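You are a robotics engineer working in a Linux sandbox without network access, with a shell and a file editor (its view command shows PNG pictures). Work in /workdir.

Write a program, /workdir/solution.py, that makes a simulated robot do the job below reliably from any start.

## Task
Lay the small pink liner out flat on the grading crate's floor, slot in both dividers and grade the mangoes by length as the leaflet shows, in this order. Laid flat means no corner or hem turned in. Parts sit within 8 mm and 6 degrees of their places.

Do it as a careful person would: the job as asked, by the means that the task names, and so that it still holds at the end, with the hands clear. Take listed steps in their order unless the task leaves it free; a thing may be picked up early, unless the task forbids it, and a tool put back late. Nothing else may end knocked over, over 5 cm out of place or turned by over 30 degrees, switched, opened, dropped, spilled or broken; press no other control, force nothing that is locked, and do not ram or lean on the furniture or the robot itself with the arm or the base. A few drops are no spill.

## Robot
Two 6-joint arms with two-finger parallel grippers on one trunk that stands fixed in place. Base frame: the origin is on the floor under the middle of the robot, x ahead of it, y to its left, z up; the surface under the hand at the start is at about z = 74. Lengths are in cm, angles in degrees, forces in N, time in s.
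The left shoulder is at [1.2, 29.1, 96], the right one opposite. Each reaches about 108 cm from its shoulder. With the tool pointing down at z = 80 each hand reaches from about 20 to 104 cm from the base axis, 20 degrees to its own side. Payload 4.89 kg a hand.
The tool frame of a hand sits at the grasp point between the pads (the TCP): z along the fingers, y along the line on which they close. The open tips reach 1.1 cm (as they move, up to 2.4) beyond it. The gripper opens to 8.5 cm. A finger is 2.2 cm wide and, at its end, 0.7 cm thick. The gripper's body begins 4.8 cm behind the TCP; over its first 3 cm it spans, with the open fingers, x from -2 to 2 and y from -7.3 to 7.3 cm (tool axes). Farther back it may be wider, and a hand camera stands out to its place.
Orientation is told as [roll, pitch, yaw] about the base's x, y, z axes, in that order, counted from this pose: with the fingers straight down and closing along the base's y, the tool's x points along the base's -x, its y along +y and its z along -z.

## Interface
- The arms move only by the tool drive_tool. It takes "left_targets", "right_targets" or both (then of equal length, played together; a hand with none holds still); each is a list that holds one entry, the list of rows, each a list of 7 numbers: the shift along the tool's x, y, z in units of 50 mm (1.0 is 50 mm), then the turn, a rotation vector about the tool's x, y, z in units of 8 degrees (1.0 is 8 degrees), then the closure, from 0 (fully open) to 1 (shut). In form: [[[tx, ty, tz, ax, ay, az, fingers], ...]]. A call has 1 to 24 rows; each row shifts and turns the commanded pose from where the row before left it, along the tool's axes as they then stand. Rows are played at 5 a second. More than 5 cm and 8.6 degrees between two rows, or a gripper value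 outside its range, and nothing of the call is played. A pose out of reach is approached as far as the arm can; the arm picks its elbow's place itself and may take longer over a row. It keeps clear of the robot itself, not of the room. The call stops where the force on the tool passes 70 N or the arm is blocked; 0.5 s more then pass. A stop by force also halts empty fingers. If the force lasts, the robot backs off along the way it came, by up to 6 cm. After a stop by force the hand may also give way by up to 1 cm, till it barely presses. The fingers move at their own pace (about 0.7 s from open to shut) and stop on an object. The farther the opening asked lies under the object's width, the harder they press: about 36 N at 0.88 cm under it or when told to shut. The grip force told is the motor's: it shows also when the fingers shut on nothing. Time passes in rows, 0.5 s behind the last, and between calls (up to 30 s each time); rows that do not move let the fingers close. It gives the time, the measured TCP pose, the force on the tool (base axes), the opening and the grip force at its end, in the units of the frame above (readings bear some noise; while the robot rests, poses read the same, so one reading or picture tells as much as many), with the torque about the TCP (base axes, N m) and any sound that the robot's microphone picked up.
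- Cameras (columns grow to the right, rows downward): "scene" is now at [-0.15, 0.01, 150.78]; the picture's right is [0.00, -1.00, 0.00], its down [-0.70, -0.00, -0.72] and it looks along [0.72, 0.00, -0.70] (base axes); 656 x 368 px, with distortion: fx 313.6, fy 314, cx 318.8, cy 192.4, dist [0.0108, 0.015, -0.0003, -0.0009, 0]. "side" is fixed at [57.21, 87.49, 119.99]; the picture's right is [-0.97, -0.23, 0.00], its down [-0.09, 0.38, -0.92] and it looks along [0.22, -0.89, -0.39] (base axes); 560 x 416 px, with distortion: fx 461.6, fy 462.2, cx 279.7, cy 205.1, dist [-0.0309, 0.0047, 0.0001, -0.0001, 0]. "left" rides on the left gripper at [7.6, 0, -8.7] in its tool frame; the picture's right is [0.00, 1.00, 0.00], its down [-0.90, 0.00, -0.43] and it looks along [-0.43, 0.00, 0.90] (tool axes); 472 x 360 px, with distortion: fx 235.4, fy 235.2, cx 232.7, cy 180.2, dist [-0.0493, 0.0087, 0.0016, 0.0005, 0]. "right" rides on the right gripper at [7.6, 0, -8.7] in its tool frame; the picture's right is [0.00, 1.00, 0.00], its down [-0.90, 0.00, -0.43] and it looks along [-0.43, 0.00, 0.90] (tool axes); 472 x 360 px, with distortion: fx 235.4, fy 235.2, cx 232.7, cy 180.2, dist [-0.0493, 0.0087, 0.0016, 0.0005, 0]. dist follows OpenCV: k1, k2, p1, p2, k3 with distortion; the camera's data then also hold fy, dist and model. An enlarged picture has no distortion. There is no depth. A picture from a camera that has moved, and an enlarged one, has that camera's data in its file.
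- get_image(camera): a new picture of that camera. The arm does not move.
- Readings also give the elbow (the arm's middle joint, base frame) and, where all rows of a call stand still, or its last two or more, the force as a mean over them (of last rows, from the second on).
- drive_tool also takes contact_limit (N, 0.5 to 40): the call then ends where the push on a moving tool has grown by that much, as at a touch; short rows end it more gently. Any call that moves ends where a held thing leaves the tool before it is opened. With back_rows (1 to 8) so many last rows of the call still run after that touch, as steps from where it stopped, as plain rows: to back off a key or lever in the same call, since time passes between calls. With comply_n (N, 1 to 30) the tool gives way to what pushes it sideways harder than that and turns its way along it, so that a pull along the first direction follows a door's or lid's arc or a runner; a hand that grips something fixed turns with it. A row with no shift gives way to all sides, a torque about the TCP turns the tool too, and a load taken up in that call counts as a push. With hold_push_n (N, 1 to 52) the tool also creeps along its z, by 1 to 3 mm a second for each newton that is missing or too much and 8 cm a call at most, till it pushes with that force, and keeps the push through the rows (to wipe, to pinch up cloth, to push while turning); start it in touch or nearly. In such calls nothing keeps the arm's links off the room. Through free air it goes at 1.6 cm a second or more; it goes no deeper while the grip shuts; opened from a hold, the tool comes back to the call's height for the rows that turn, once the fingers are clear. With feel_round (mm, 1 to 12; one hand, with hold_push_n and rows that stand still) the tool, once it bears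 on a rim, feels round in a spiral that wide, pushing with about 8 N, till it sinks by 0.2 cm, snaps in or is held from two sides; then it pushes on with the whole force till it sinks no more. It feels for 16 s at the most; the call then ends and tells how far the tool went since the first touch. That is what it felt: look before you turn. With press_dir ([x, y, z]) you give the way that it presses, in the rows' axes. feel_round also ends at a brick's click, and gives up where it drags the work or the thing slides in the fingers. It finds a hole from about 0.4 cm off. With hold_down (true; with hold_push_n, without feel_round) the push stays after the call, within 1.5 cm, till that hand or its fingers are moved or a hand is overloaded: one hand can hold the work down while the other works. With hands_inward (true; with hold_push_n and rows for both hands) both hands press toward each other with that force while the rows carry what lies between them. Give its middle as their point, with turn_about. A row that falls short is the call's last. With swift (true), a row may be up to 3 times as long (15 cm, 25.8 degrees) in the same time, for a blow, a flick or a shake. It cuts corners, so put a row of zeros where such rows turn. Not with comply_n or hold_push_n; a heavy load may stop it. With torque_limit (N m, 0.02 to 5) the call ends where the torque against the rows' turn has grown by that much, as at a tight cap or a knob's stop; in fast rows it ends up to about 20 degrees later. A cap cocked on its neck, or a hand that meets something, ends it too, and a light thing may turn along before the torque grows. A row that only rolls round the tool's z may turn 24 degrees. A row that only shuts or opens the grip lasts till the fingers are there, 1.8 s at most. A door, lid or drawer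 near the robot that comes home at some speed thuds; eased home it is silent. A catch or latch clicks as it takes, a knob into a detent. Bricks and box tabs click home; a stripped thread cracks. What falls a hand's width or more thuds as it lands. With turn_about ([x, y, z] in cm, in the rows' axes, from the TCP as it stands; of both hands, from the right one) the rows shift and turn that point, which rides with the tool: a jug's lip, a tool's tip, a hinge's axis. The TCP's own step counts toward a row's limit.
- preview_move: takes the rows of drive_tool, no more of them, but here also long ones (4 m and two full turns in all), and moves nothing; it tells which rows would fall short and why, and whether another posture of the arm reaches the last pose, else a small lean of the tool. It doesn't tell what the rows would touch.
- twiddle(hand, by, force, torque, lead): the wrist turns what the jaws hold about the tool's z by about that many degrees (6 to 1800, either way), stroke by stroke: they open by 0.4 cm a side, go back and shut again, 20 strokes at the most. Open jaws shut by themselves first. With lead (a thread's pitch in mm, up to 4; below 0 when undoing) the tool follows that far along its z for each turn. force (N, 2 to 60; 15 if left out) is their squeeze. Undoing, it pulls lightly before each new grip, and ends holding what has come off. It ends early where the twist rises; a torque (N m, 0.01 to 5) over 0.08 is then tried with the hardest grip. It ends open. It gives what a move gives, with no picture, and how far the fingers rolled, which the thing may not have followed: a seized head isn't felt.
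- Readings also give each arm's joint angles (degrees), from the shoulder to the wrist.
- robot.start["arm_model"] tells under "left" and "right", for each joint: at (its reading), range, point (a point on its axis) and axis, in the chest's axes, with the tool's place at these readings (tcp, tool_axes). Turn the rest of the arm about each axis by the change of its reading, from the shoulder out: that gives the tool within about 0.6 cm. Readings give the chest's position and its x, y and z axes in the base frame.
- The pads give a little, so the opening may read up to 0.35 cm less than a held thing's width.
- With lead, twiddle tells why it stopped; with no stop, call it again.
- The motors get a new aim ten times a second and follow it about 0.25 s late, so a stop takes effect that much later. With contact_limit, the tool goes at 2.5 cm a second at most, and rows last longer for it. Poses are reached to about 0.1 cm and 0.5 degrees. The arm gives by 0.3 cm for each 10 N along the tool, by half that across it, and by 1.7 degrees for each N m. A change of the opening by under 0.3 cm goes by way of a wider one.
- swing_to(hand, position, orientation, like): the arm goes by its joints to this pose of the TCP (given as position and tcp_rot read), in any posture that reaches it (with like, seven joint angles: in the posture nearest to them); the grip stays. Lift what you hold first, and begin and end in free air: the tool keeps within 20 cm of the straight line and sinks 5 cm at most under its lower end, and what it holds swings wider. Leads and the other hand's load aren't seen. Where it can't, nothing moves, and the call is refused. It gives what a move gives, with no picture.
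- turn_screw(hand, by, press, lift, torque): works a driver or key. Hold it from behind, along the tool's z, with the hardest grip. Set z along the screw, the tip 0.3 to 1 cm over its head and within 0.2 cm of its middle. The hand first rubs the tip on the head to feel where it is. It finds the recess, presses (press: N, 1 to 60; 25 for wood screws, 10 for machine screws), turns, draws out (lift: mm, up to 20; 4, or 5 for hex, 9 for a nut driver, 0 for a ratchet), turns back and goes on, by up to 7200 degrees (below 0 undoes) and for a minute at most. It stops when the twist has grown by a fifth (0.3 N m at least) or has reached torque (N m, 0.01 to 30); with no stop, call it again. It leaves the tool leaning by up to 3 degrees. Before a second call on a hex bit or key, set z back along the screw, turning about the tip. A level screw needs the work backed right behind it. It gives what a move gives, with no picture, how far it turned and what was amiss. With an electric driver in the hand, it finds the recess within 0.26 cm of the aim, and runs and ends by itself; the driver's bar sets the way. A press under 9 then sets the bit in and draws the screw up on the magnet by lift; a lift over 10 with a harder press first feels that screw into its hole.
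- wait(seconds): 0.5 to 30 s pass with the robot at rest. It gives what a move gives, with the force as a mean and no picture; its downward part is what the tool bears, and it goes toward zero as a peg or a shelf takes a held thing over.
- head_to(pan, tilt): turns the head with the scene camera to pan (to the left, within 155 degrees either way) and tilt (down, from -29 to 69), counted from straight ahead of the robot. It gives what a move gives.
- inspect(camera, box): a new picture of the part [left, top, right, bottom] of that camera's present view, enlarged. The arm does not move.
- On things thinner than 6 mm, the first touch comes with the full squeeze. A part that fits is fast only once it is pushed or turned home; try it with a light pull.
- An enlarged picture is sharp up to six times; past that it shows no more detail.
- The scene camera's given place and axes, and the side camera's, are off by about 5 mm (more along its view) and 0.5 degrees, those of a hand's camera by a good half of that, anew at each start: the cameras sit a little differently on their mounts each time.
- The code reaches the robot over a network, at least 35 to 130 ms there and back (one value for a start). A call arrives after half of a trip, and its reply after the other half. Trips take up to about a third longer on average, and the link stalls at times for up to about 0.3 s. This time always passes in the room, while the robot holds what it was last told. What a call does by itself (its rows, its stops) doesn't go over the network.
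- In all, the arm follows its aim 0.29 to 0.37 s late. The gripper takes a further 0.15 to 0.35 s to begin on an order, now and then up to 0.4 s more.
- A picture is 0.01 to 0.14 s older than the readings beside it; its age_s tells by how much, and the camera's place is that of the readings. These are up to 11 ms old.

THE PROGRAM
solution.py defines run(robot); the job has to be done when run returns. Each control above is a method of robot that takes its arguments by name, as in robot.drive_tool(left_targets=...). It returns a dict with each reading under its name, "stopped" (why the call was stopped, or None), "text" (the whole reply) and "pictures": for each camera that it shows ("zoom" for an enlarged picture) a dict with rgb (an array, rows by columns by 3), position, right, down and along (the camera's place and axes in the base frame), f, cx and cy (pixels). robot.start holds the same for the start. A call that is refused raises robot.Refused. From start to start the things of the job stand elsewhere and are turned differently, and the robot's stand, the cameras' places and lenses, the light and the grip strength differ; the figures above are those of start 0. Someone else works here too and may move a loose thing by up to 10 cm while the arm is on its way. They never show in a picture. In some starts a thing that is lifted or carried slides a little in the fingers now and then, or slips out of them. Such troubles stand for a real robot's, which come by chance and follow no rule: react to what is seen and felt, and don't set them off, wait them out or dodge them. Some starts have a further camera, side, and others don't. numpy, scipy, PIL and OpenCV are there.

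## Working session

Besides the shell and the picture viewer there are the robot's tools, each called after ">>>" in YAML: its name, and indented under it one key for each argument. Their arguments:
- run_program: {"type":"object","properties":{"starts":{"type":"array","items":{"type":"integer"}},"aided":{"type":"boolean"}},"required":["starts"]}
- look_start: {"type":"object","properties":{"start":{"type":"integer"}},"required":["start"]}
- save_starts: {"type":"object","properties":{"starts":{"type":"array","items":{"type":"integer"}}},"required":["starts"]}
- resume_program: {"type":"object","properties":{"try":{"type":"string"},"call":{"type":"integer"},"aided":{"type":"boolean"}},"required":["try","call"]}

Start 0 reads:
time_s: 0.0
left_position: [55.24, 9.41, 106.93]
left_tcp_rot: [0.0, 0.0, 0.0]
left_force: [0.5, 0.0, 0.4]
left_ft_torque: [-0.01, 0.01, 0.0]
left_gripper_width: 8.54
left_gripper_force: 0.0
left_joint angles: [20.4, 12.0, 0.0, 87.4, 99.4, 90.0, 20.4]
left_elbow: [13.88, 38.2, 137.84]
right_position: [58.47, -32.91, 103.82]
right_tcp_rot: [0.0, 0.0, 0.0]
right_force: [0.1, 0.2, -0.1]
right_ft_torque: [-0.02, 0.0, 0.01]
right_gripper_width: 8.52
right_gripper_force: 0.0
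right_joint angles: [-4.8, 5.0, 0.0, 100.3, 105.3, 90.0, -4.8]
right_elbow: [9.75, -41.71, 138.32]
chest position: [0.01, 0.02, 95.99]
chest axes: [[1.0, 0.0004, 0.0], [-0.0004, 1.0, 0.0], [0.0, 0.0, 1.0]]
head pan, tilt: [0.0, 44.1]
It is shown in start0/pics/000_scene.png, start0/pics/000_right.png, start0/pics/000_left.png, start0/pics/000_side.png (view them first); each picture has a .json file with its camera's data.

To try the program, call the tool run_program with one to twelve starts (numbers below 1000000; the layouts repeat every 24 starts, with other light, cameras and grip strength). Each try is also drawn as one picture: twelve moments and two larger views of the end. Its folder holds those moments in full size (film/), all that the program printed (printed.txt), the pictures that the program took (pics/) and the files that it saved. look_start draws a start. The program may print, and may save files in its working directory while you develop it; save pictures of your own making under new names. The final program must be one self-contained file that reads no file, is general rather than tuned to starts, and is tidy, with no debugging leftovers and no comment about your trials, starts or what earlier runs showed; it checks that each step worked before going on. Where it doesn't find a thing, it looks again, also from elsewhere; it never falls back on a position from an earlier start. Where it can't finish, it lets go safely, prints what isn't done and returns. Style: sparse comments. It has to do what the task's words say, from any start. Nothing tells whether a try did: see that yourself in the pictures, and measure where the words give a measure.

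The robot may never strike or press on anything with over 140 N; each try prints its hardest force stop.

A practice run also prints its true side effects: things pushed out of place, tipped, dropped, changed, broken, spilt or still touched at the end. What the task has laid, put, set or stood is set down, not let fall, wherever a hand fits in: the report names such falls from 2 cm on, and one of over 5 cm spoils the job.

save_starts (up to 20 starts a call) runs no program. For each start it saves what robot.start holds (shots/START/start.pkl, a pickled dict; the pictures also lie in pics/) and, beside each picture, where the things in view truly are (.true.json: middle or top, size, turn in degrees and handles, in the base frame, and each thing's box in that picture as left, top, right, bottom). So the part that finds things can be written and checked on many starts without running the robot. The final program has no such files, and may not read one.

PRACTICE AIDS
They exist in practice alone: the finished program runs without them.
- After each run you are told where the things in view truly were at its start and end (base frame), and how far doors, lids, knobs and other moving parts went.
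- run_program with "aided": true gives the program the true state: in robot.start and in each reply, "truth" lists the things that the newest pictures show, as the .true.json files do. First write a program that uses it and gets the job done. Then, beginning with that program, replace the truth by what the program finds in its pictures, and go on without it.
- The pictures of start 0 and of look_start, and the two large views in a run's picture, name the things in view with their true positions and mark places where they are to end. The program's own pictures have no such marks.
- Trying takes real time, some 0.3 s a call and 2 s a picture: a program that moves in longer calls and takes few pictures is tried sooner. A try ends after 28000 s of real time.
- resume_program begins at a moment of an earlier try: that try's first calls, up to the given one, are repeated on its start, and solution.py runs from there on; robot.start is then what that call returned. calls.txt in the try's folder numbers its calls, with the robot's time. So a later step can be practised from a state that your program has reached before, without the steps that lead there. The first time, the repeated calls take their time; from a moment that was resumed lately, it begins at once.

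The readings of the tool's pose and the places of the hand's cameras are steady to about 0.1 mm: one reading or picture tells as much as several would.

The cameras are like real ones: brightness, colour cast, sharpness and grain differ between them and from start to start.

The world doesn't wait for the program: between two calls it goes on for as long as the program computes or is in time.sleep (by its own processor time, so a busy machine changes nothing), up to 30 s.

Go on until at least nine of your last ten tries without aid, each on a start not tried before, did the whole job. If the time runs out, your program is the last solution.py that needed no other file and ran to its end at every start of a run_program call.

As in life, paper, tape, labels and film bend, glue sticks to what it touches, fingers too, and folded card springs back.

```bash
cd /workdir; ls -laR . | head -50; cat start0/pics/*.json; nproc; free -g; python3 -c "import cv2, numpy, scipy; print(cv2.__version__, numpy.__version__, scipy.__version__)"
```

```text
.:
total 16
drwxr-xr-x  4 agent agent 4096 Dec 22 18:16 .
drwxr-xr-x 22 root  root  4096 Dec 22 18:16 ..
drwxr-xr-x  2 agent agent 4096 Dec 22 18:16 pics
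drwxr-xr-x  3 agent agent 4096 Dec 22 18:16 start0

./pics:
total 8
drwxr-xr-x 2 agent agent 4096 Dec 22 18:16 .
drwxr-xr-x 4 agent agent 4096 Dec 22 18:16 ..

./start0:
total 12
drwxr-xr-x 3 agent agent 4096 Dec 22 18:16 .
drwxr-xr-x 4 agent agent 4096 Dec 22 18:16 ..
drwxr-xr-x 2 agent agent 4096 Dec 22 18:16 pics

./start0/pics:
total 1112
drwxr-xr-x 2 agent agent   4096 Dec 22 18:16 .
drwxr-xr-x 3 agent agent   4096 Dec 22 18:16 ..
-rw-r--r-- 1 agent agent    270 Jan  1  1970 000_left.json
-rw-r--r-- 1 agent agent 234982 Jan  1  1970 000_left.png
-rw-r--r-- 1 agent agent    269 Jan  1  1970 000_right.json
-rw-r--r-- 1 agent agent 230708 Jan  1  1970 000_right.png
-rw-r--r-- 1 agent agent    269 Jan  1  1970 000_scene.json
-rw-r--r-- 1 agent agent 319460 Jan  1  1970 000_scene.png
-rw-r--r-- 1 agent agent    276 Jan  1  1970 000_side.json
-rw-r--r-- 1 agent agent 320972 Jan  1  1970 000_side.png
{"position": [47.67, 9.46, 115.65], "right": [-0.0012, 1.0, 0.0012], "down": [0.9029, 0.0006, 0.4297], "along": [0.4297, 0.0016, -0.9029], "f": 235.4, "cx": 232.7, "cy": 180.2, "fy": 235.2, "dist": [-0.0493, 0.0087, 0.0016, 0.0005, 0], "model": "radial", "age_s": 0.026}{"position": [50.79, -32.89, 112.54], "right": [-0.001, 1.0, 0.0014], "down": [0.903, 0.0003, 0.4297], "along": [0.4297, 0.0017, -0.903], "f": 235.4, "cx": 232.7, "cy": 180.2, "fy": 235.2, "dist": [-0.0493, 0.0087, 0.0016, 0.0005, 0], "model": "radial", "age_s": 0.046}{"position": [-0.15, 0.01, 150.78], "right": [0.0012, -1.0, 0.0], "down": [-0.6964, -0.0008, -0.7177], "along": [0.7177, 0.0008, -0.6964], "f": 313.6, "cx": 318.8, "cy": 192.4, "fy": 314.0, "dist": [0.0108, 0.015, -0.0003, -0.0009, 0], "model": "radial", "age_s": 0.03}{"position": [57.21, 87.49, 119.99], "right": [-0.9722, -0.2343, 0.0], "down": [-0.0918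, 0.3812, -0.9199], "along": [0.2155, -0.8943, -0.3921], "f": 461.6, "cx": 279.7, "cy": 205.1, "fy": 462.2, "dist": [-0.0309, 0.0047, 0.0001, -0.0001, 0], "model": "radial", "age_s": 0.036}2
               total        used        free      shared  buff/cache   available
Mem:               3           0           3           0           0           3
Swap:              0           0           0
4.12.0 2.3.5 1.16.1
```

View /workdir/start0/pics/000_scene.png

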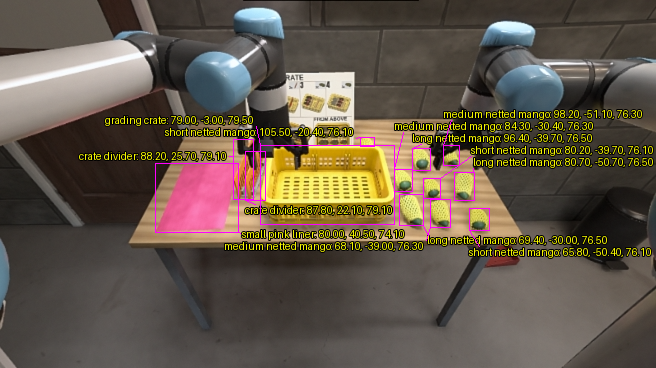

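View /workdir/start0/pics/000_right.png

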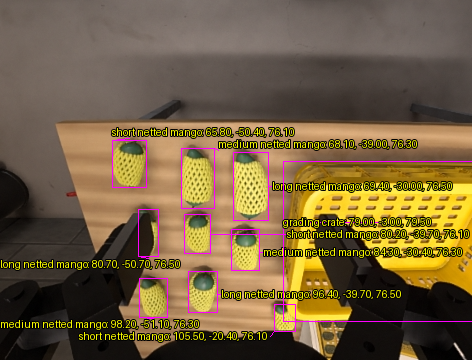

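View /workdir/start0/pics/000_left.png

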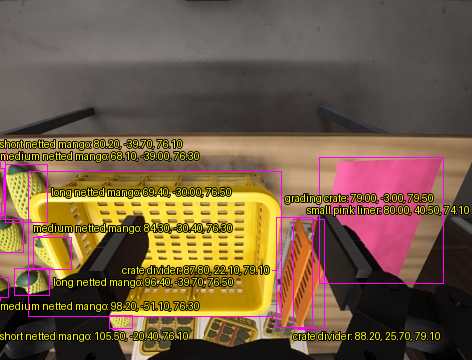

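View /workdir/start0/pics/000_side.png

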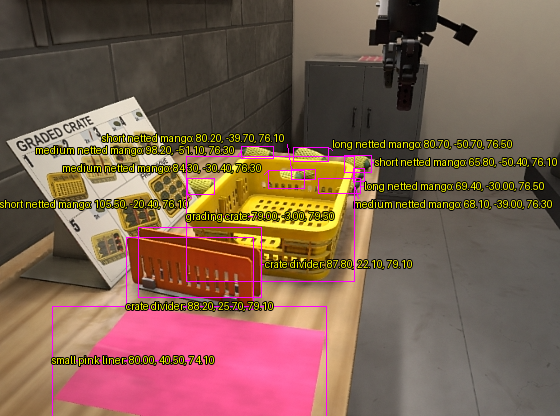

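>>> save_starts:
  starts: [0,1,2,3,4,5,6,7,8,9,10,11]

```text
shots/0: start.pkl, pics/000_scene.true.json, pics/000_right.true.json, pics/000_left.true.json, pics/000_side.true.json
shots/1: start.pkl, pics/000_scene.true.json, pics/000_right.true.json, pics/000_left.true.json, pics/000_side.true.json
shots/2: start.pkl, pics/000_scene.true.json, pics/000_right.true.json, pics/000_left.true.json, pics/000_side.true.json
shots/3: start.pkl, pics/000_scene.true.json, pics/000_right.true.json, pics/000_left.true.json, pics/000_side.true.json
shots/4: start.pkl, pics/000_scene.true.json, pics/000_right.true.json, pics/000_left.true.json, pics/000_side.true.json
shots/5: start.pkl, pics/000_scene.true.json, pics/000_right.true.json, pics/000_left.true.json, pics/000_side.true.json
shots/6: start.pkl, pics/000_scene.true.json, pics/000_right.true.json, pics/000_left.true.json, pics/000_side.true.json
shots/7: start.pkl, pics/000_scene.true.json, pics/000_right.true.json, pics/000_left.true.json, pics/000_side.true.json
shots/8: start.pkl, pics/000_scene.true.json, pics/000_right.true.json, pics/000_left.true.json, pics/000_side.true.json
shots/9: start.pkl, pics/000_scene.true.json, pics/000_right.true.json, pics/000_left.true.json, pics/000_side.true.json
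shots/10: start.pkl, pics/000_scene.true.json, pics/000_right.true.json, pics/000_left.true.json, pics/000_side.true.json
shots/11: start.pkl, pics/000_scene.true.json, pics/000_right.true.json, pics/000_left.true.json, pics/000_side.true.json
```

```bash
cd /workdir; ls -R shots/0; cat shots/0/pics/000_scene.true.json; echo; python3 -c "
import pickle
s=pickle.load(open('shots/0/start.pkl','rb'))
for k,v in s.items():
    if k=='pictures':
        for c,p in v.items(): print(c,{a:(b if a!='rgb' else b.shape) for a,b in p.items()})
    else: print(k,repr(v))
"
```

```text
shots/0:
pics
start.pkl

shots/0/pics:
000_left.json
000_left.png
000_left.true.json
000_right.json
000_right.png
000_right.true.json
000_scene.json
000_scene.png
000_scene.true.json
000_side.json
000_side.png
000_side.true.json
{"time_s": 0.0, "things": [{"name": "small pink liner", "centre": [80.0, 40.5, 74.1], "corners": [[63.1, 50.4, 74.0], [63.9, 29.5, 74.0], [96.8, 30.7, 74.0], [96.1, 51.5, 74.0]], "top_z": 74.6, "own_corners": [[63.9, 29.5, 74.0], [96.8, 30.7, 74.0], [96.1, 51.5, 74.0], [63.1, 50.4, 74.0]], "lies_open": 1.0, "box": [155, 163, 238, 232]}, {"name": "grading crate's floor", "top": [79.0, -3.0, 74.8], "size": [34.4, 23.0], "yaw": -90.0}, {"name": "crate divider", "centre": [88.2, 25.7, 79.1], "size": [23.6, 0.4, 9.4], "yaw": -6.0, "tilt": 0, "foot_top_z": [74.4, 83.8], "box": [233, 139, 253, 199]}, {"name": "crate divider", "centre": [87.8, 22.1, 79.1], "size": [23.6, 0.4, 9.4], "yaw": -6.0, "tilt": 0, "foot_top_z": [74.4, 83.8], "box": [245, 151, 265, 200]}, {"name": "long netted mango", "centre": [69.4, -30.0, 76.5], "size": [12.2, 5.8, 5.3], "yaw": 7.0, "tilt": 6, "foot_top_z": [73.2, 79.8], "box": [399, 194, 423, 225]}, {"name": "long netted mango", "centre": [96.4, -39.7, 76.5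], "size": [12.2, 5.8, 5.3], "yaw": 174.0, "tilt": 6, "foot_top_z": [73.2, 79.8], "box": [412, 148, 430, 170]}, {"name": "long netted mango", "centre": [80.7, -50.7, 76.5], "size": [12.2, 5.8, 5.3], "yaw": -21.0, "tilt": 6, "foot_top_z": [73.2, 79.8], "box": [454, 172, 474, 200]}, {"name": "medium netted mango", "centre": [84.3, -30.4, 76.3], "size": [10.2, 5.3, 4.9], "yaw": -176.0, "tilt": 6, "foot_top_z": [73.3, 79.3], "box": [394, 169, 412, 191]}, {"name": "medium netted mango", "centre": [68.1, -39.0, 76.3], "size": [10.2, 5.3, 4.9], "yaw": -3.0, "tilt": 6, "foot_top_z": [73.3, 79.3], "box": [430, 199, 450, 227]}, {"name": "medium netted mango", "centre": [98.2, -51.1, 76.3], "size": [10.2, 5.3, 4.9], "yaw": 7.0, "tilt": 6, "foot_top_z": [73.3, 79.3], "box": [443, 145, 459, 165]}, {"name": "short netted mango", "centre": [105.5, -20.4, 76.1], "size": [8.3, 4.8, 4.5], "yaw": 14.0, "tilt": 16, "foot_top_z": [73.2, 79.0], "box": [360, 137, 374, 146]}, {"name": "short netted mango", "centre": [80.2, -39.7, 76.1], "size": [8.3, 4.8, 4.5], "yaw": 180.0, "tilt": 16, "foot_top_z": [73.2, 79.0], "box": [423, 178, 440, 198]}, {"name": "short netted mango", "centre": [65.8, -50.4, 76.1], "size": [8.3, 4.8, 4.5], "yaw": 164.0, "tilt": 16, "foot_top_z": [73.2, 79.0], "box": [469, 208, 489, 230]}, {"name": "grading crate", "centre": [79.0, -3.0, 79.5], "size": [40.4, 29.0, 11.0], "yaw": -90.0, "tilt": 0, "foot_top_z": [74.0, 85.0], "box": [260, 145, 394, 224]}]}
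stopped None
text 'time_s: 0.0\nleft_position: [55.24, 9.41, 106.93]\nleft_tcp_rot: [0.0, 0.0, 0.0]\nleft_force: [0.5, 0.0, 0.4]\nleft_ft_torque: [-0.01, 0.01, 0.0]\nleft_gripper_width: 8.54\nleft_gripper_force: 0.0\nleft_joint angles: [20.4, 12.0, 0.0, 87.4, 99.4, 90.0, 20.4]\nleft_elbow: [13.88, 38.2, 137.84]\nright_position: [58.47, -32.91, 103.82]\nright_tcp_rot: [0.0, 0.0, 0.0]\nright_force: [0.1, 0.2, -0.1]\nright_ft_torque: [-0.02, 0.0, 0.01]\nright_gripper_width: 8.52\nright_gripper_force: 0.0\nright_joint angles: [-4.8, 5.0, 0.0, 100.3, 105.3, 90.0, -4.8]\nright_elbow: [9.75, -41.71, 138.32]\nchest position: [0.01, 0.02, 95.99]\nchest axes: [[1.0, 0.0004, 0.0], [-0.0004, 1.0, 0.0], [0.0, 0.0, 1.0]]\nhead pan, tilt: [0.0, 44.1]'
time_s 0.0
left_position [55.24, 9.41, 106.93]
left_tcp_rot [0.0, 0.0, 0.0]
left_force [0.5, 0.0, 0.4]
left_ft_torque [-0.01, 0.01, 0.0]
left_gripper_width 8.54
left_gripper_force 0.0
left_joint angles [20.4, 12.0, 0.0, 87.4, 99.4, 90.0, 20.4]
left_elbow [13.88, 38.2, 137.84]
right_position [58.47, -32.91, 103.82]
right_tcp_rot [0.0, 0.0, 0.0]
right_force [0.1, 0.2, -0.1]
right_ft_torque [-0.02, 0.0, 0.01]
right_gripper_width 8.52
right_gripper_force 0.0
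right_joint angles [-4.8, 5.0, 0.0, 100.3, 105.3, 90.0, -4.8]
right_elbow [9.75, -41.71, 138.32]
chest position [0.01, 0.02, 95.99]
chest axes [[1.0, 0.0004, 0.0], [-0.0004, 1.0, 0.0], [0.0, 0.0, 1.0]]
head pan, tilt [0.0, 44.1]
scene {'position': array([-1.5000e-01,  1.0000e-02,  1.5078e+02]), 'right': array([ 0.0012, -1.    ,  0.    ]), 'down': array([-0.6964, -0.0008, -0.7177]), 'along': array([ 0.7177,  0.0008, -0.6964]), 'f': 313.6, 'cx': 318.8, 'cy': 192.4, 'fy': 314.0, 'dist': array([ 0.0108,  0.015 , -0.0003, -0.0009,  0.    ]), 'model': 'radial', 'age_s': 0.03, 'rgb': (368, 656, 3)}
right {'position': array([ 50.79, -32.89, 112.54]), 'right': array([-0.001 ,  1.    ,  0.0014]), 'down': array([9.030e-01, 3.000e-04, 4.297e-01]), 'along': array([ 0.4297,  0.0017, -0.903 ]), 'f': 235.4, 'cx': 232.7, 'cy': 180.2, 'fy': 235.2, 'dist': array([-0.0493,  0.0087,  0.0016,  0.0005,  0.    ]), 'model': 'radial', 'age_s': 0.046, 'rgb': (360, 472, 3)}
left {'position': array([ 47.67,   9.46, 115.65]), 'right': array([-0.0012,  1.    ,  0.0012]), 'down': array([9.029e-01, 6.000e-04, 4.297e-01]), 'along': array([ 0.4297,  0.0016, -0.9029]), 'f': 235.4, 'cx': 232.7, 'cy': 180.2, 'fy': 235.2, 'dist': array([-0.0493,  0.0087,  0.0016,  0.0005,  0.    ]), 'model': 'radial', 'age_s': 0.026, 'rgb': (360, 472, 3)}
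side {'position': array([ 57.21,  87.49, 119.99]), 'right': array([-0.9722, -0.2343,  0.    ]), 'down': array([-0.0918,  0.3812, -0.9199]), 'along': array([ 0.2155, -0.8943, -0.3921]), 'f': 461.6, 'cx': 279.7, 'cy': 205.1, 'fy': 462.2, 'dist': array([-0.0309,  0.0047,  0.0001, -0.0001,  0.    ]), 'model': 'radial', 'age_s': 0.036, 'rgb': (416, 560, 3)}
arm_model {'left': {'at': [20.4, 12.04, 0.0, 87.41, 99.45, 89.99, 20.43], 'range': [[-170.0, 170.0], [-95.0, 112.0], [0.0, 0.0], [2.0, 164.0], [-66.0, 273.0], [-170.0, 170.0], [-175.0, 175.0]], 'point': [[6.0, 42.0, 0.0], [1.19, 29.07, 0.0], [1.19, 29.07, 0.0], [14.06, 38.25, 41.57], [50.31, 24.77, 35.13], [45.88, 12.87, 35.13], [55.25, 9.38, 25.13]], 'axis': [[0.0, 0.0, -1.0], [0.3486, 0.9373, 0.0], [0.0, 0.0, 0.0], [0.3486, 0.9373, 0.0], [-0.3486, -0.9373, 0.0], [0.9373, -0.3486, -0.0001], [0.0001, 0.0002, 1.0]], 'slides': [False, False, False, False, False, False, False], 'tcp': [55.25, 9.38, 10.92], 'tool_axes': [[-1.0, -0.0004, 0.0001], [-0.0004, 1.0, -0.0002], [-0.0001, -0.0002, -1.0]]}, 'right': {'at': [-4.76, 5.0, 0.0, 100.26, 105.27, 90.01, -4.78], 'range': [[-170.0, 170.0], [-95.0, 112.0], [0.0, 0.0], [2.0, 164.0], [-66.0, 273.0], [-170.0, 170.0], [-175.0, 175.0]], 'point': [[6.0, -42.0, 0.0], [7.15, -28.25, 0.0], [7.15, -28.25, 0.0], [9.75, -41.61, 42.34], [47.44, -44.75, 32.02], [48.49, -32.09, 32.02], [58.46, -32.93, 22.02]], 'axis': [[0.0, 0.0, 1.0], [0.083, 0.9965, 0.0], [0.0, 0.0, 0.0], [0.083, 0.9965, 0.0], [-0.083, -0.9965, 0.0], [-0.9965, 0.083, 0.0], [0.0, -0.0001, -1.0]], 'slides': [False, False, False, False, False, False, False], 'tcp': [58.46, -32.93, 7.81], 'tool_axes': [[-1.0, -0.0003, 0.0], [-0.0003, 1.0, -0.0001], [0.0, -0.0001, -1.0]]}}
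```

>>> save_starts:
  starts: [12,13,14,15,16,17,18,19,20,21,22,23]

```text
shots/12: start.pkl, pics/000_scene.true.json, pics/000_right.true.json, pics/000_left.true.json, pics/000_side.true.json
shots/13: start.pkl, pics/000_scene.true.json, pics/000_right.true.json, pics/000_left.true.json, pics/000_side.true.json
shots/14: start.pkl, pics/000_scene.true.json, pics/000_right.true.json, pics/000_left.true.json, pics/000_side.true.json
shots/15: start.pkl, pics/000_scene.true.json, pics/000_right.true.json, pics/000_left.true.json, pics/000_side.true.json
shots/16: start.pkl, pics/000_scene.true.json, pics/000_right.true.json, pics/000_left.true.json, pics/000_side.true.json
shots/17: start.pkl, pics/000_scene.true.json, pics/000_right.true.json, pics/000_left.true.json, pics/000_side.true.json
shots/18: start.pkl, pics/000_scene.true.json, pics/000_right.true.json, pics/000_left.true.json, pics/000_side.true.json
shots/19: start.pkl, pics/000_scene.true.json, pics/000_right.true.json, pics/000_left.true.json, pics/000_side.true.json
shots/20: start.pkl, pics/000_scene.true.json, pics/000_right.true.json, pics/000_left.true.json, pics/000_side.true.json
shots/21: start.pkl, pics/000_scene.true.json, pics/000_right.true.json, pics/000_left.true.json, pics/000_side.true.json
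shots/22: start.pkl, pics/000_scene.true.json, pics/000_right.true.json, pics/000_left.true.json, pics/000_side.true.json
shots/23: start.pkl, pics/000_scene.true.json, pics/000_right.true.json, pics/000_left.true.json, pics/000_side.true.json
```

```bash
cd /workdir; mkdir -p dev; cat > dev/sum.py <<'E'
import json,glob,pickle,numpy as np
from PIL import Image, ImageDraw
for s in range(24):
    st=pickle.load(open(f'shots/{s}/start.pkl','rb'))
    T={}
    for f in glob.glob(f'shots/{s}/pics/*.true.json'):
        for t in json.load(open(f))['things']:
            T[(t['name'],tuple(t.get('centre',t.get('top'))))]=t
    print('==',s,list(st['pictures']),st['left_position'],st['right_position'],st['chest position'],st['head pan, tilt'], st['pictures']['scene']['f'], st['pictures']['left']['f'])
    for k,t in T.items():
        if 'mango' in k[0]: continue
        print('  ',k,t.get('size'),t.get('yaw'),t.get('own_corners',''))
    print('  ',[(k[0][0],k[1][:2],t['yaw']) for k,t in T.items() if 'mango' in k[0]])
for b in range(2):
    W=Image.new('RGB',(3*660,4*370))
    for i in range(12):
        st=pickle.load(open(f'shots/{b*12+i}/start.pkl','rb'))
        im=Image.fromarray(st['pictures']['scene']['rgb'])
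        w,h=im.size
        im=im.crop((w//2-230,40,w//2+230,40+258)).resize((660,370),Image.LANCZOS)
        ImageDraw.Draw(im).text((5,5),str(b*12+i),fill='red')
        W.paste(im,((i%3)*660,(i//3)*370))
    W.save(f'dev/sheet{b}.png')
E
python3 dev/sum.py
```

```text
== 0 ['scene', 'right', 'left', 'side'] [55.24, 9.41, 106.93] [58.47, -32.91, 103.82] [0.01, 0.02, 95.99] [0.0, 44.1] 313.6 235.4
   ('small pink liner', (80.0, 40.5, 74.1)) None None [[63.9, 29.5, 74.0], [96.8, 30.7, 74.0], [96.1, 51.5, 74.0], [63.1, 50.4, 74.0]]
   ("grading crate's floor", (79.0, -3.0, 74.8)) [34.4, 23.0] -90.0 
   ('crate divider', (88.2, 25.7, 79.1)) [23.6, 0.4, 9.4] -6.0 
   ('crate divider', (87.8, 22.1, 79.1)) [23.6, 0.4, 9.4] -6.0 
   ('grading crate', (79.0, -3.0, 79.5)) [40.4, 29.0, 11.0] -90.0 
   [('l', (69.4, -30.0), 7.0), ('l', (96.4, -39.7), 174.0), ('l', (80.7, -50.7), -21.0), ('m', (84.3, -30.4), -176.0), ('m', (68.1, -39.0), -3.0), ('m', (98.2, -51.1), 7.0), ('s', (105.5, -20.4), 14.0), ('s', (80.2, -39.7), 180.0), ('s', (65.8, -50.4), 164.0)]
== 1 ['scene', 'right', 'left', 'side'] [55.0, 10.85, 105.3] [49.98, -45.06, 102.51] [-0.01, 0.01, 96.0] [-7.5, 43.5] 292.8 235.4
   ('small pink liner', (80.0, 30.5, 74.1)) None None [[63.9, 19.5, 74.0], [96.9, 20.7, 74.0], [96.1, 41.5, 74.0], [63.1, 40.4, 74.0]]
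   ("grading crate's floor", (79.0, -13.0, 74.8)) [34.4, 23.0] -90.0 
   ('crate divider', (79.8, 15.9, 79.1)) [23.6, 0.4, 9.4] -13.0 
   ('crate divider', (78.9, 12.4, 79.1)) [23.6, 0.4, 9.4] -13.0 
   ('divider holder', (79.3, 14.1, 75.1)) [20.0, 6.0, 2.2] -13.0 
   ('grading crate', (79.0, -13.0, 79.5)) [40.4, 29.0, 11.0] -90.0 
   [('l', (70.4, -39.9), 4.0), ('l', (97.5, -49.7), 178.0), ('l', (80.3, -57.8), -3.0), ('m', (84.2, -38.0), 178.0), ('m', (68.3, -48.8), -4.0), ('m', (98.3, -59.4), -6.0), ('s', (100.9, -32.8), 27.0), ('s', (84.1, -46.9), -158.0), ('s', (66.6, -57.1), 170.0)]
== 2 ['scene', 'right', 'left', 'side'] [54.99, 10.9, 111.3] [59.84, -32.15, 110.49] [0.02, -0.01, 95.99] [-3.7, 42.0] 256.8 235.4
   ('small pink liner', (85.0, 40.5, 74.1)) None None [[68.9, 29.5, 74.0], [101.8, 30.7, 74.0], [101.1, 51.5, 74.0], [68.1, 50.4, 74.0]]
   ("grading crate's floor", (84.0, -3.0, 74.8)) [34.4, 23.0] -90.0 
   ('crate divider', (79.5, 24.7, 79.1)) [23.6, 0.4, 9.4] -3.0 
   ('crate divider', (79.3, 21.1, 79.1)) [23.6, 0.4, 9.4] -3.0 
   [('l', (74.9, -29.1), -1.0), ('l', (98.8, -39.2), 178.0), ('l', (85.8, -50.1), 5.0), ('m', (89.1, -29.1), 173.0), ('m', (73.2, -37.9), -2.0), ('m', (100.4, -47.3), 3.0), ('s', (107.6, -26.9), 22.0), ('s', (85.2, -38.0), -165.0), ('s', (71.4, -46.8), -161.0)]
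== 3 ['scene', 'right', 'left', 'side'] [54.38, 13.59, 104.5] [58.22, -42.93, 111.28] [-0.01, -0.01, 96.0] [-3.3, 43.5] 262.6 235.4
   ('small pink liner', (80.0, 35.5, 74.1)) None None [[63.9, 24.5, 74.0], [96.9, 25.6, 74.0], [96.1, 46.5, 74.0], [63.2, 45.4, 74.0]]
   ("grading crate's floor", (79.0, -8.0, 74.8)) [34.4, 23.0] -90.0 
   ('crate divider', (82.4, 19.9, 79.1)) [23.6, 0.4, 9.4] -8.0 
   ('crate divider', (81.9, 16.4, 79.1)) [23.6, 0.4, 9.4] -8.0 
   ('divider holder', (82.1, 18.2, 75.1)) [20.0, 6.0, 2.2] -8.0 
   ('grading crate', (79.0, -8.0, 79.5)) [40.4, 29.0, 11.0] -90.0 
   [('l', (68.1, -34.4), 5.0), ('l', (102.9, -44.0), -175.0), ('l', (81.2, -53.0), 2.0), ('m', (83.6, -33.5), 179.0), ('m', (69.0, -43.3), -1.0), ('m', (102.2, -53.4), -15.0), ('s', (99.2, -35.0), -1.0), ('s', (85.8, -41.7), 169.0), ('s', (66.8, -54.6), 159.0)]
== 4 ['scene', 'right', 'left', 'side'] [61.66, 20.62, 103.74] [64.22, -36.62, 110.24] [0.0, -0.01, 95.99] [-2.4, 42.2] 244.2 235.4
   ('small pink liner', (85.0, 40.5, 74.1)) None None [[68.9, 29.5, 74.0], [101.8, 30.7, 74.0], [101.1, 51.5, 74.0], [68.1, 50.4, 74.0]]
   ("grading crate's floor", (84.0, -3.0, 74.8)) [34.4, 23.0] -90.0 
   ('crate divider', (80.6, 25.9, 79.1)) [23.6, 0.4, 9.4] -3.0 
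   ('crate divider', (80.4, 22.3, 79.1)) [23.6, 0.4, 9.4] -3.0 
   ('divider holder', (80.5, 24.1, 75.1)) [20.0, 6.0, 2.2] -3.0 
   ('grading crate', (84.0, -3.0, 79.5)) [40.4, 29.0, 11.0] -90.0 
   [('l', (73.3, -30.2), 3.0), ('l', (98.8, -39.2), 178.0), ('l', (85.5, -50.9), -17.0), ('m', (89.5, -30.9), 179.0), ('m', (73.3, -38.8), -4.0), ('m', (102.6, -50.8), 25.0), ('s', (102.9, -29.6), -15.0), ('s', (86.2, -41.5), -180.0), ('s', (72.1, -46.9), -180.0)]
== 5 ['scene', 'right', 'left', 'side'] [61.56, 20.47, 105.77] [64.71, -35.6, 105.39] [0.01, 0.01, 96.01] [-0.7, 42.5] 293.3 235.4
   ('small pink liner', (85.0, 40.5, 74.1)) None None [[68.9, 29.5, 74.0], [101.8, 30.7, 74.0], [101.1, 51.5, 74.0], [68.1, 50.4, 74.0]]
   ("grading crate's floor", (84.0, -3.0, 74.8)) [34.4, 23.0] -90.0 
   ('crate divider', (92.0, 25.2, 79.1)) [23.6, 0.4, 9.4] -5.0 
   ('crate divider', (91.7, 21.6, 79.1)) [23.6, 0.4, 9.4] -5.0 
   ('grading crate', (84.0, -3.0, 79.5)) [40.4, 29.0, 11.0] -90.0 
   ('divider holder', (91.9, 23.4, 75.1)) [20.0, 6.0, 2.2] -5.0 
   [('l', (74.5, -28.8), 11.0), ('l', (98.8, -39.2), 178.0), ('l', (85.1, -49.3), -4.0), ('m', (89.1, -27.8), -176.0), ('m', (73.8, -38.3), 6.0), ('m', (102.9, -50.6), 15.0), ('s', (110.2, -27.8), -4.0), ('s', (85.9, -39.0), -178.0), ('s', (70.5, -51.7), 173.0)]
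== 6 ['scene', 'right', 'left', 'side'] [55.66, 6.6, 106.74] [64.18, -41.86, 112.26] [-0.01, -0.01, 96.0] [-1.5, 42.0] 277.8 235.4
   ('small pink liner', (85.0, 35.5, 74.1)) None None [[68.9, 24.5, 74.0], [101.9, 25.6, 74.0], [101.1, 46.5, 74.0], [68.2, 45.4, 74.0]]
   ("grading crate's floor", (84.0, -8.0, 74.8)) [34.4, 23.0] -90.0 
   ('crate divider', (86.9, 21.8, 79.1)) [23.6, 0.4, 9.4] -6.0 
   ('crate divider', (86.5, 18.2, 79.1)) [23.6, 0.4, 9.4] -6.0 
   ('grading crate', (84.0, -8.0, 79.5)) [40.4, 29.0, 11.0] -90.0 
   [('l', (74.2, -34.4), 3.0), ('l', (98.9, -43.9), -176.0), ('l', (85.4, -55.4), 0.0), ('m', (89.5, -34.3), 175.0), ('m', (74.1, -44.3), -3.0), ('m', (102.0, -54.8), -10.0), ('s', (108.6, -28.1), -21.0), ('s', (86.4, -42.6), -174.0), ('s', (70.9, -54.2), 170.0)]
== 7 ['scene', 'right', 'left', 'side'] [61.53, 11.77, 103.74] [45.34, -43.3, 107.61] [-0.0, 0.0, 95.98] [-4.9, 43.5] 312.8 235.4
   ('small pink liner', (80.0, 30.5, 74.1)) None None [[63.9, 19.5, 74.0], [96.9, 20.7, 74.0], [96.1, 41.5, 74.0], [63.1, 40.4, 74.0]]
   ("grading crate's floor", (79.0, -13.0, 74.8)) [34.4, 23.0] -90.0 
   ('crate divider', (90.6, 16.1, 79.1)) [23.6, 0.4, 9.4] 3.0 
   ('crate divider', (90.8, 12.5, 79.1)) [23.6, 0.4, 9.4] 3.0 
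   ('grading crate', (79.0, -13.0, 79.5)) [40.4, 29.0, 11.0] -90.0 
   ('divider holder', (90.7, 14.3, 75.1)) [20.0, 6.0, 2.2] 3.0 
   [('l', (70.9, -38.4), 3.0), ('l', (93.1, -48.4), -179.0), ('l', (81.1, -60.0), 4.0), ('m', (85.0, -39.7), 178.0), ('m', (68.2, -48.0), -6.0), ('m', (101.9, -59.4), -3.0), ('s', (99.6, -36.1), 2.0), ('s', (79.6, -49.3), -180.0), ('s', (65.5, -57.0), 178.0)]
== 8 ['scene', 'right', 'left', 'side'] [47.11, 5.46, 110.89] [56.14, -45.5, 104.35] [-0.0, -0.01, 95.99] [-7.7, 43.9] 260.9 235.4
   ('small pink liner', (80.0, 30.5, 74.1)) None None [[63.9, 19.5, 74.0], [96.9, 20.7, 74.0], [96.1, 41.5, 74.0], [63.1, 40.4, 74.0]]
   ("grading crate's floor", (79.0, -13.0, 74.8)) [34.4, 23.0] -90.0 
   ('crate divider', (81.1, 16.8, 79.1)) [23.6, 0.4, 9.4] -5.0 
   ('crate divider', (80.8, 13.2, 79.1)) [23.6, 0.4, 9.4] -5.0 
   [('l', (68.9, -40.2), 4.0), ('l', (94.1, -49.7), -179.0), ('l', (80.4, -60.4), -1.0), ('m', (84.7, -39.1), -173.0), ('m', (67.5, -49.1), 7.0), ('m', (94.9, -62.1), 28.0), ('s', (96.3, -41.1), -5.0), ('s', (81.0, -51.5), -167.0), ('s', (67.0, -58.7), 167.0)]
== 9 ['scene', 'right', 'left', 'side'] [55.02, 10.69, 107.87] [63.24, -42.73, 105.24] [0.0, 0.01, 95.99] [-1.3, 40.7] 278.5 235.4
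   ('small pink liner', (85.0, 40.5, 74.1)) None None [[68.9, 29.5, 74.0], [101.9, 30.6, 74.0], [101.1, 51.5, 74.0], [68.2, 50.4, 74.0]]
   ("grading crate's floor", (84.0, -3.0, 74.8)) [34.4, 23.0] -90.0 
   ('crate divider', (88.6, 26.7, 79.1)) [23.6, 0.4, 9.4] 7.0 
   ('crate divider', (89.1, 23.1, 79.1)) [23.6, 0.4, 9.4] 7.0 
   ('grading crate', (84.0, -3.0, 79.5)) [40.4, 29.0, 11.0] -90.0 
   [('l', (74.8, -29.4), -13.0), ('l', (98.0, -39.0), -176.0), ('l', (85.8, -50.3), 3.0), ('m', (88.9, -29.8), 175.0), ('m', (73.7, -38.8), 0.0), ('m', (105.9, -48.8), -24.0), ('s', (104.6, -30.8), -6.0), ('s', (85.0, -38.8), -176.0), ('s', (72.2, -50.3), -178.0)]
== 10 ['scene', 'right', 'left', 'side'] [54.31, 13.92, 105.22] [55.82, -43.72, 111.48] [-0.0, -0.0, 96.01] [-3.7, 44.0] 313.1 235.4
   ('small pink liner', (80.0, 40.5, 74.1)) None None [[63.9, 29.5, 74.0], [96.9, 30.6, 74.0], [96.1, 51.5, 74.0], [63.2, 50.4, 74.0]]
   ("grading crate's floor", (79.0, -3.0, 74.8)) [34.4, 23.0] -90.0 
   ('crate divider', (77.3, 25.9, 79.1)) [23.6, 0.4, 9.4] -11.0 
   ('crate divider', (76.7, 22.3, 79.1)) [23.6, 0.4, 9.4] -11.0 
   ('divider holder', (77.0, 24.1, 75.1)) [20.0, 6.0, 2.2] -11.0 
   ('grading crate', (79.0, -3.0, 79.5)) [40.4, 29.0, 11.0] -90.0 
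   [('l', (67.8, -29.0), -3.0), ('l', (96.6, -39.7), -174.0), ('l', (80.9, -47.2), -2.0), ('m', (81.6, -29.0), -176.0), ('m', (68.2, -38.8), -4.0), ('m', (104.7, -48.4), 4.0), ('s', (104.3, -29.7), -15.0), ('s', (79.9, -38.5), -174.0), ('s', (68.0, -52.6), 172.0)]
== 11 ['scene', 'right', 'left', 'side'] [54.36, 13.72, 102.42] [65.44, -43.97, 105.25] [0.0, -0.02, 95.99] [-0.2, 43.4] 282.5 235.4
   ('small pink liner', (85.0, 35.5, 74.1)) None None [[68.9, 24.5, 74.0], [101.9, 25.6, 74.0], [101.1, 46.5, 74.0], [68.2, 45.4, 74.0]]
   ("grading crate's floor", (84.0, -8.0, 74.8)) [34.4, 23.0] -90.0 
   ('crate divider', (91.5, 20.3, 79.1)) [23.6, 0.4, 9.4] -8.0 
   ('crate divider', (91.0, 16.7, 79.1)) [23.6, 0.4, 9.4] -8.0 
   ('grading crate', (84.0, -8.0, 79.5)) [40.4, 29.0, 11.0] -90.0 
   [('l', (74.7, -34.2), 3.0), ('l', (98.8, -44.2), 178.0), ('l', (85.8, -55.6), -12.0), ('m', (90.0, -33.6), 179.0), ('m', (71.1, -42.1), -5.0), ('m', (103.0, -55.9), -13.0), ('s', (105.3, -33.4), -21.0), ('s', (83.8, -44.2), 175.0), ('s', (72.1, -51.1), -161.0)]
== 12 ['scene', 'right', 'left', 'side'] [54.11, 14.61, 110.37] [58.47, -48.59, 101.45] [-0.01, 0.01, 95.99] [-6.5, 42.9] 234.1 235.4
   ('small pink liner', (80.0, 35.5, 74.1)) None None [[63.9, 24.5, 74.0], [96.8, 25.7, 74.0], [96.1, 46.5, 74.0], [63.1, 45.4, 74.0]]
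   ("grading crate's floor", (79.0, -8.0, 74.8)) [34.4, 23.0] -90.0 
   ('crate divider', (88.7, 21.0, 79.1)) [23.6, 0.4, 9.4] -12.0 
   ('crate divider', (88.0, 17.5, 79.1)) [23.6, 0.4, 9.4] -12.0 
   [('l', (70.7, -33.4), 6.0), ('l', (93.3, -44.1), 177.0), ('l', (80.7, -53.8), -19.0), ('m', (84.3, -35.1), -178.0), ('m', (68.2, -44.1), 2.0), ('m', (98.0, -53.1), 12.0), ('s', (97.0, -33.3), 1.0), ('s', (80.4, -43.9), 174.0), ('s', (68.1, -57.4), -180.0)]
== 13 ['scene', 'right', 'left', 'side'] [56.0, 2.32, 103.34] [50.99, -41.21, 106.65] [0.01, -0.0, 95.99] [-9.9, 42.8] 245.4 235.4
   ('small pink liner', (80.0, 30.5, 74.1)) None None [[63.9, 19.5, 74.0], [96.9, 20.7, 74.0], [96.1, 41.5, 74.0], [63.1, 40.4, 74.0]]
   ("grading crate's floor", (80.1, -18.0, 74.8)) [34.4, 23.0] -5.0 
   ('crate divider', (86.7, 12.2, 79.1)) [23.6, 0.4, 9.4] -11.0 
   ('crate divider', (86.0, 8.7, 79.1)) [23.6, 0.4, 9.4] -11.0 
   ('grading crate', (80.1, -18.0, 79.5)) [40.4, 29.0, 11.0] -5.0 
   ('divider holder', (86.4, 10.4, 75.1)) [20.0, 6.0, 2.2] -11.0 
   [('l', (69.2, -39.8), 3.0), ('l', (95.0, -48.9), -177.0), ('l', (80.0, -58.9), 3.0), ('m', (83.6, -39.7), 180.0), ('m', (67.0, -47.7), 3.0), ('m', (94.5, -59.4), 25.0), ('s', (102.2, -40.1), -7.0), ('s', (82.2, -48.0), -164.0), ('s', (66.4, -57.1), 170.0)]
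== 14 ['scene', 'right', 'left', 'side'] [61.42, 18.53, 111.05] [59.86, -44.25, 112.17] [-0.01, 0.0, 96.0] [0.3, 42.5] 269.8 235.4
   ('small pink liner', (85.0, 40.5, 74.1)) None None [[68.9, 29.5, 74.0], [101.9, 30.6, 74.0], [101.1, 51.5, 74.0], [68.2, 50.4, 74.0]]
   ("grading crate's floor", (84.0, -3.0, 74.8)) [34.4, 23.0] -90.0 
   ('crate divider', (90.7, 24.5, 79.1)) [23.6, 0.4, 9.4] -2.0 
   ('crate divider', (90.5, 20.9, 79.1)) [23.6, 0.4, 9.4] -2.0 
   [('l', (72.8, -28.9), 4.0), ('l', (98.9, -39.1), 179.0), ('l', (85.5, -48.1), 1.0), ('m', (87.0, -28.5), -173.0), ('m', (72.3, -36.7), 0.0), ('m', (105.5, -49.0), 26.0), ('s', (106.8, -28.4), -2.0), ('s', (86.2, -38.8), -180.0), ('s', (72.6, -45.3), 165.0)]
== 15 ['scene', 'right', 'left', 'side'] [54.88, 11.39, 111.78] [47.36, -37.25, 102.03] [-0.0, 0.01, 95.99] [2.1, 45.1] 289.7 235.4
   ('small pink liner', (80.0, 40.5, 74.1)) None None [[63.9, 29.5, 74.0], [96.8, 30.7, 74.0], [96.1, 51.5, 74.0], [63.1, 50.4, 74.0]]
   ("grading crate's floor", (79.0, -3.0, 74.8)) [34.4, 23.0] -90.0 
   ('crate divider', (87.8, 25.8, 79.1)) [23.6, 0.4, 9.4] -8.0 
   ('crate divider', (87.3, 22.2, 79.1)) [23.6, 0.4, 9.4] -8.0 
   ('grading crate', (79.0, -3.0, 79.5)) [40.4, 29.0, 11.0] -90.0 
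   [('l', (67.8, -28.4), 4.0), ('l', (93.8, -39.2), 178.0), ('l', (80.9, -52.2), -4.0), ('m', (81.8, -29.2), 164.0), ('m', (68.6, -37.1), -9.0), ('m', (95.7, -49.0), -18.0), ('s', (98.2, -28.4), 2.0), ('s', (81.6, -39.6), -180.0), ('s', (66.9, -47.0), 169.0)]
== 16 ['scene', 'right', 'left', 'side'] [54.65, 12.56, 108.71] [65.05, -44.21, 108.0] [0.01, 0.01, 96.0] [-5.0, 43.9] 260.7 235.4
   ('small pink liner', (80.0, 40.5, 74.1)) None None [[63.9, 29.5, 74.0], [96.8, 30.7, 74.0], [96.1, 51.5, 74.0], [63.1, 50.4, 74.0]]
   ("grading crate's floor", (80.1, -4.1, 74.8)) [34.4, 23.0] -179.0 
   ('crate divider', (76.3, 18.9, 79.1)) [23.6, 0.4, 9.4] 9.0 
   ('crate divider', (76.8, 15.3, 79.1)) [23.6, 0.4, 9.4] 9.0 
   ('divider holder', (76.5, 17.1, 75.1)) [20.0, 6.0, 2.2] 9.0 
   ('grading crate', (80.1, -4.1, 79.5)) [40.4, 29.0, 11.0] -179.0 
   [('l', (69.2, -27.8), 24.0), ('l', (96.2, -39.5), 176.0), ('l', (80.3, -47.8), -3.0), ('m', (83.6, -28.6), 173.0), ('m', (67.9, -38.3), -3.0), ('m', (98.0, -51.4), 8.0), ('s', (102.2, -28.0), -33.0), ('s', (80.1, -38.0), 178.0), ('s', (65.1, -49.0), 175.0)]
== 17 ['scene', 'right', 'left', 'side'] [54.75, 12.05, 105.37] [59.64, -29.58, 102.1] [-0.0, -0.01, 95.98] [-0.5, 41.5] 276.3 235.4
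   ('small pink liner', (85.0, 40.5, 74.1)) None None [[68.9, 29.5, 74.0], [101.9, 30.6, 74.0], [101.1, 51.5, 74.0], [68.2, 50.4, 74.0]]
   ("grading crate's floor", (84.0, -3.0, 74.8)) [34.4, 23.0] -90.0 
   ('crate divider', (90.5, 24.3, 79.1)) [23.6, 0.4, 9.4] 1.0 
   ('crate divider', (90.5, 20.7, 79.1)) [23.6, 0.4, 9.4] 1.0 
   ('grading crate', (84.0, -3.0, 79.5)) [40.4, 29.0, 11.0] -90.0 
   [('l', (75.7, -28.6), 3.0), ('l', (98.1, -38.6), -178.0), ('l', (86.0, -47.3), -8.0), ('m', (89.6, -28.1), -173.0), ('m', (72.2, -39.8), -1.0), ('m', (107.5, -49.4), 26.0), ('s', (110.2, -28.2), 17.0), ('s', (84.8, -37.5), -171.0), ('s', (71.4, -48.6), 171.0)]
== 18 ['scene', 'right', 'left', 'side'] [55.4, 8.47, 103.88] [60.35, -33.3, 105.27] [0.0, 0.01, 96.01] [-3.2, 42.3] 296.8 235.4
   ('small pink liner', (80.0, 40.5, 74.1)) None None [[63.9, 29.5, 74.0], [96.8, 30.7, 74.0], [96.1, 51.5, 74.0], [63.1, 50.4, 74.0]]
   ("grading crate's floor", (79.0, -3.0, 74.8)) [34.4, 23.0] -90.0 
   ('crate divider', (90.0, 25.8, 79.1)) [23.6, 0.4, 9.4] 1.0 
   ('crate divider', (90.0, 22.2, 79.1)) [23.6, 0.4, 9.4] 1.0 
   ('grading crate', (79.0, -3.0, 79.5)) [40.4, 29.0, 11.0] -90.0 
   [('l', (67.3, -28.9), 5.0), ('l', (97.6, -38.9), 178.0), ('l', (80.7, -52.1), 2.0), ('m', (82.4, -29.9), 172.0), ('m', (68.2, -38.0), -10.0), ('m', (94.7, -52.5), 37.0), ('s', (102.2, -28.9), 8.0), ('s', (82.0, -41.5), -152.0), ('s', (66.7, -49.2), -157.0)]
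== 19 ['scene', 'right', 'left', 'side'] [55.7, 6.13, 104.19] [50.05, -48.11, 101.93] [0.0, 0.0, 96.0] [-8.4, 43.1] 282.3 235.4
   ('small pink liner', (80.0, 30.5, 74.1)) None None [[63.9, 19.5, 74.0], [96.9, 20.7, 74.0], [96.1, 41.5, 74.0], [63.1, 40.4, 74.0]]
   ("grading crate's floor", (79.0, -13.0, 74.8)) [34.4, 23.0] -90.0 
   ('crate divider', (74.4, 17.0, 79.1)) [23.6, 0.4, 9.4] -3.0 
   ('crate divider', (74.3, 13.4, 79.1)) [23.6, 0.4, 9.4] -3.0 
   ('divider holder', (74.4, 15.2, 75.1)) [20.0, 6.0, 2.2] -3.0 
   ('grading crate', (79.0, -13.0, 79.5)) [40.4, 29.0, 11.0] -90.0 
   [('l', (69.7, -40.2), 2.0), ('l', (94.5, -49.4), 176.0), ('l', (80.1, -59.7), 2.0), ('m', (84.5, -38.9), -174.0), ('m', (69.1, -48.3), -6.0), ('m', (97.1, -58.9), 22.0), ('s', (102.4, -39.4), -5.0), ('s', (81.1, -50.6), 173.0), ('s', (67.4, -59.4), 178.0)]
== 20 ['scene', 'right', 'left', 'side'] [53.59, 16.42, 108.31] [60.67, -43.72, 102.34] [0.01, -0.01, 96.0] [-0.5, 42.7] 236.4 235.4
   ('small pink liner', (80.0, 40.5, 74.1)) None None [[63.9, 29.5, 74.0], [96.9, 30.6, 74.0], [96.1, 51.5, 74.0], [63.2, 50.4, 74.0]]
   ("grading crate's floor", (79.0, -3.0, 74.8)) [34.4, 23.0] -90.0 
   ('crate divider', (79.9, 25.5, 79.1)) [23.6, 0.4, 9.4] 4.0 
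   ('crate divider', (80.1, 21.9, 79.1)) [23.6, 0.4, 9.4] 4.0 
   ('divider holder', (80.0, 23.7, 75.1)) [20.0, 6.0, 2.2] 4.0 
   ('grading crate', (79.0, -3.0, 79.5)) [40.4, 29.0, 11.0] -90.0 
   [('l', (70.2, -30.6), 2.0), ('l', (94.2, -39.1), -176.0), ('l', (80.4, -49.3), -5.0), ('m', (84.3, -30.2), -178.0), ('m', (67.7, -39.0), -5.0), ('m', (95.9, -47.5), 6.0), ('s', (98.0, -30.5), -12.0), ('s', (81.4, -38.7), 178.0), ('s', (66.8, -52.0), -165.0)]
== 21 ['scene', 'right', 'left', 'side'] [53.68, 16.18, 111.55] [51.91, -35.06, 106.55] [0.0, -0.0, 95.99] [-2.7, 44.3] 266.2 235.4
   ('small pink liner', (80.0, 40.5, 74.1)) None None [[63.9, 29.5, 74.0], [96.9, 30.6, 74.0], [96.1, 51.5, 74.0], [63.2, 50.4, 74.0]]
   ("grading crate's floor", (79.0, -3.0, 74.8)) [34.4, 23.0] -90.0 
   ('crate divider', (89.5, 25.7, 79.1)) [23.6, 0.4, 9.4] 0.0 
   ('crate divider', (89.5, 22.1, 79.1)) [23.6, 0.4, 9.4] 0.0 
   [('l', (68.5, -28.5), -2.0), ('l', (95.7, -39.3), 175.0), ('l', (80.8, -49.6), -1.0), ('m', (81.7, -27.9), -180.0), ('m', (66.8, -38.6), -15.0), ('m', (101.3, -49.4), 29.0), ('s', (95.7, -30.4), 2.0), ('s', (79.2, -40.0), -173.0), ('s', (67.0, -51.2), 175.0)]
== 22 ['scene', 'right', 'left', 'side'] [47.35, 2.98, 111.52] [49.04, -38.33, 105.45] [0.0, 0.02, 96.01] [-5.8, 45.0] 273.9 235.4
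   ('small pink liner', (80.0, 35.5, 74.1)) None None [[63.9, 24.5, 74.0], [96.8, 25.7, 74.0], [96.1, 46.5, 74.0], [63.1, 45.4, 74.0]]
   ("grading crate's floor", (79.0, -8.0, 74.8)) [34.4, 23.0] -90.0 
   ('crate divider', (79.4, 20.0, 79.1)) [23.6, 0.4, 9.4] -7.0 
   ('crate divider', (78.9, 16.4, 79.1)) [23.6, 0.4, 9.4] -7.0 
   [('l', (69.3, -33.8), -4.0), ('l', (93.8, -44.2), 178.0), ('l', (80.7, -53.6), -5.0), ('m', (82.8, -33.5), 177.0), ('m', (68.1, -43.3), 1.0), ('m', (98.8, -53.7), -23.0), ('s', (98.2, -35.2), 13.0), ('s', (81.1, -44.2), -177.0), ('s', (67.9, -56.4), -174.0)]
== 23 ['scene', 'right', 'left', 'side'] [54.8, 11.81, 101.79] [60.37, -35.41, 107.87] [-0.0, -0.0, 96.01] [-0.8, 43.1] 261.8 235.4
   ('small pink liner', (80.0, 40.5, 74.1)) None None [[63.9, 29.5, 74.0], [96.9, 30.6, 74.0], [96.1, 51.5, 74.0], [63.2, 50.4, 74.0]]
   ("grading crate's floor", (79.0, -3.0, 74.8)) [34.4, 23.0] -90.0 
   ('crate divider', (81.6, 24.5, 79.1)) [23.6, 0.4, 9.4] -4.0 
   ('crate divider', (81.4, 20.9, 79.1)) [23.6, 0.4, 9.4] -4.0 
   ('grading crate', (79.0, -3.0, 79.5)) [40.4, 29.0, 11.0] -90.0 
   ('divider holder', (81.5, 22.7, 75.1)) [20.0, 6.0, 2.2] -4.0 
   [('l', (70.5, -29.2), -5.0), ('l', (94.4, -38.9), -178.0), ('l', (80.9, -50.4), 4.0), ('m', (84.7, -28.3), -172.0), ('m', (68.9, -39.5), 4.0), ('m', (99.1, -49.7), -9.0), ('s', (99.7, -25.0), -10.0), ('s', (81.9, -37.9), -179.0), ('s', (66.5, -48.8), 165.0)]
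```

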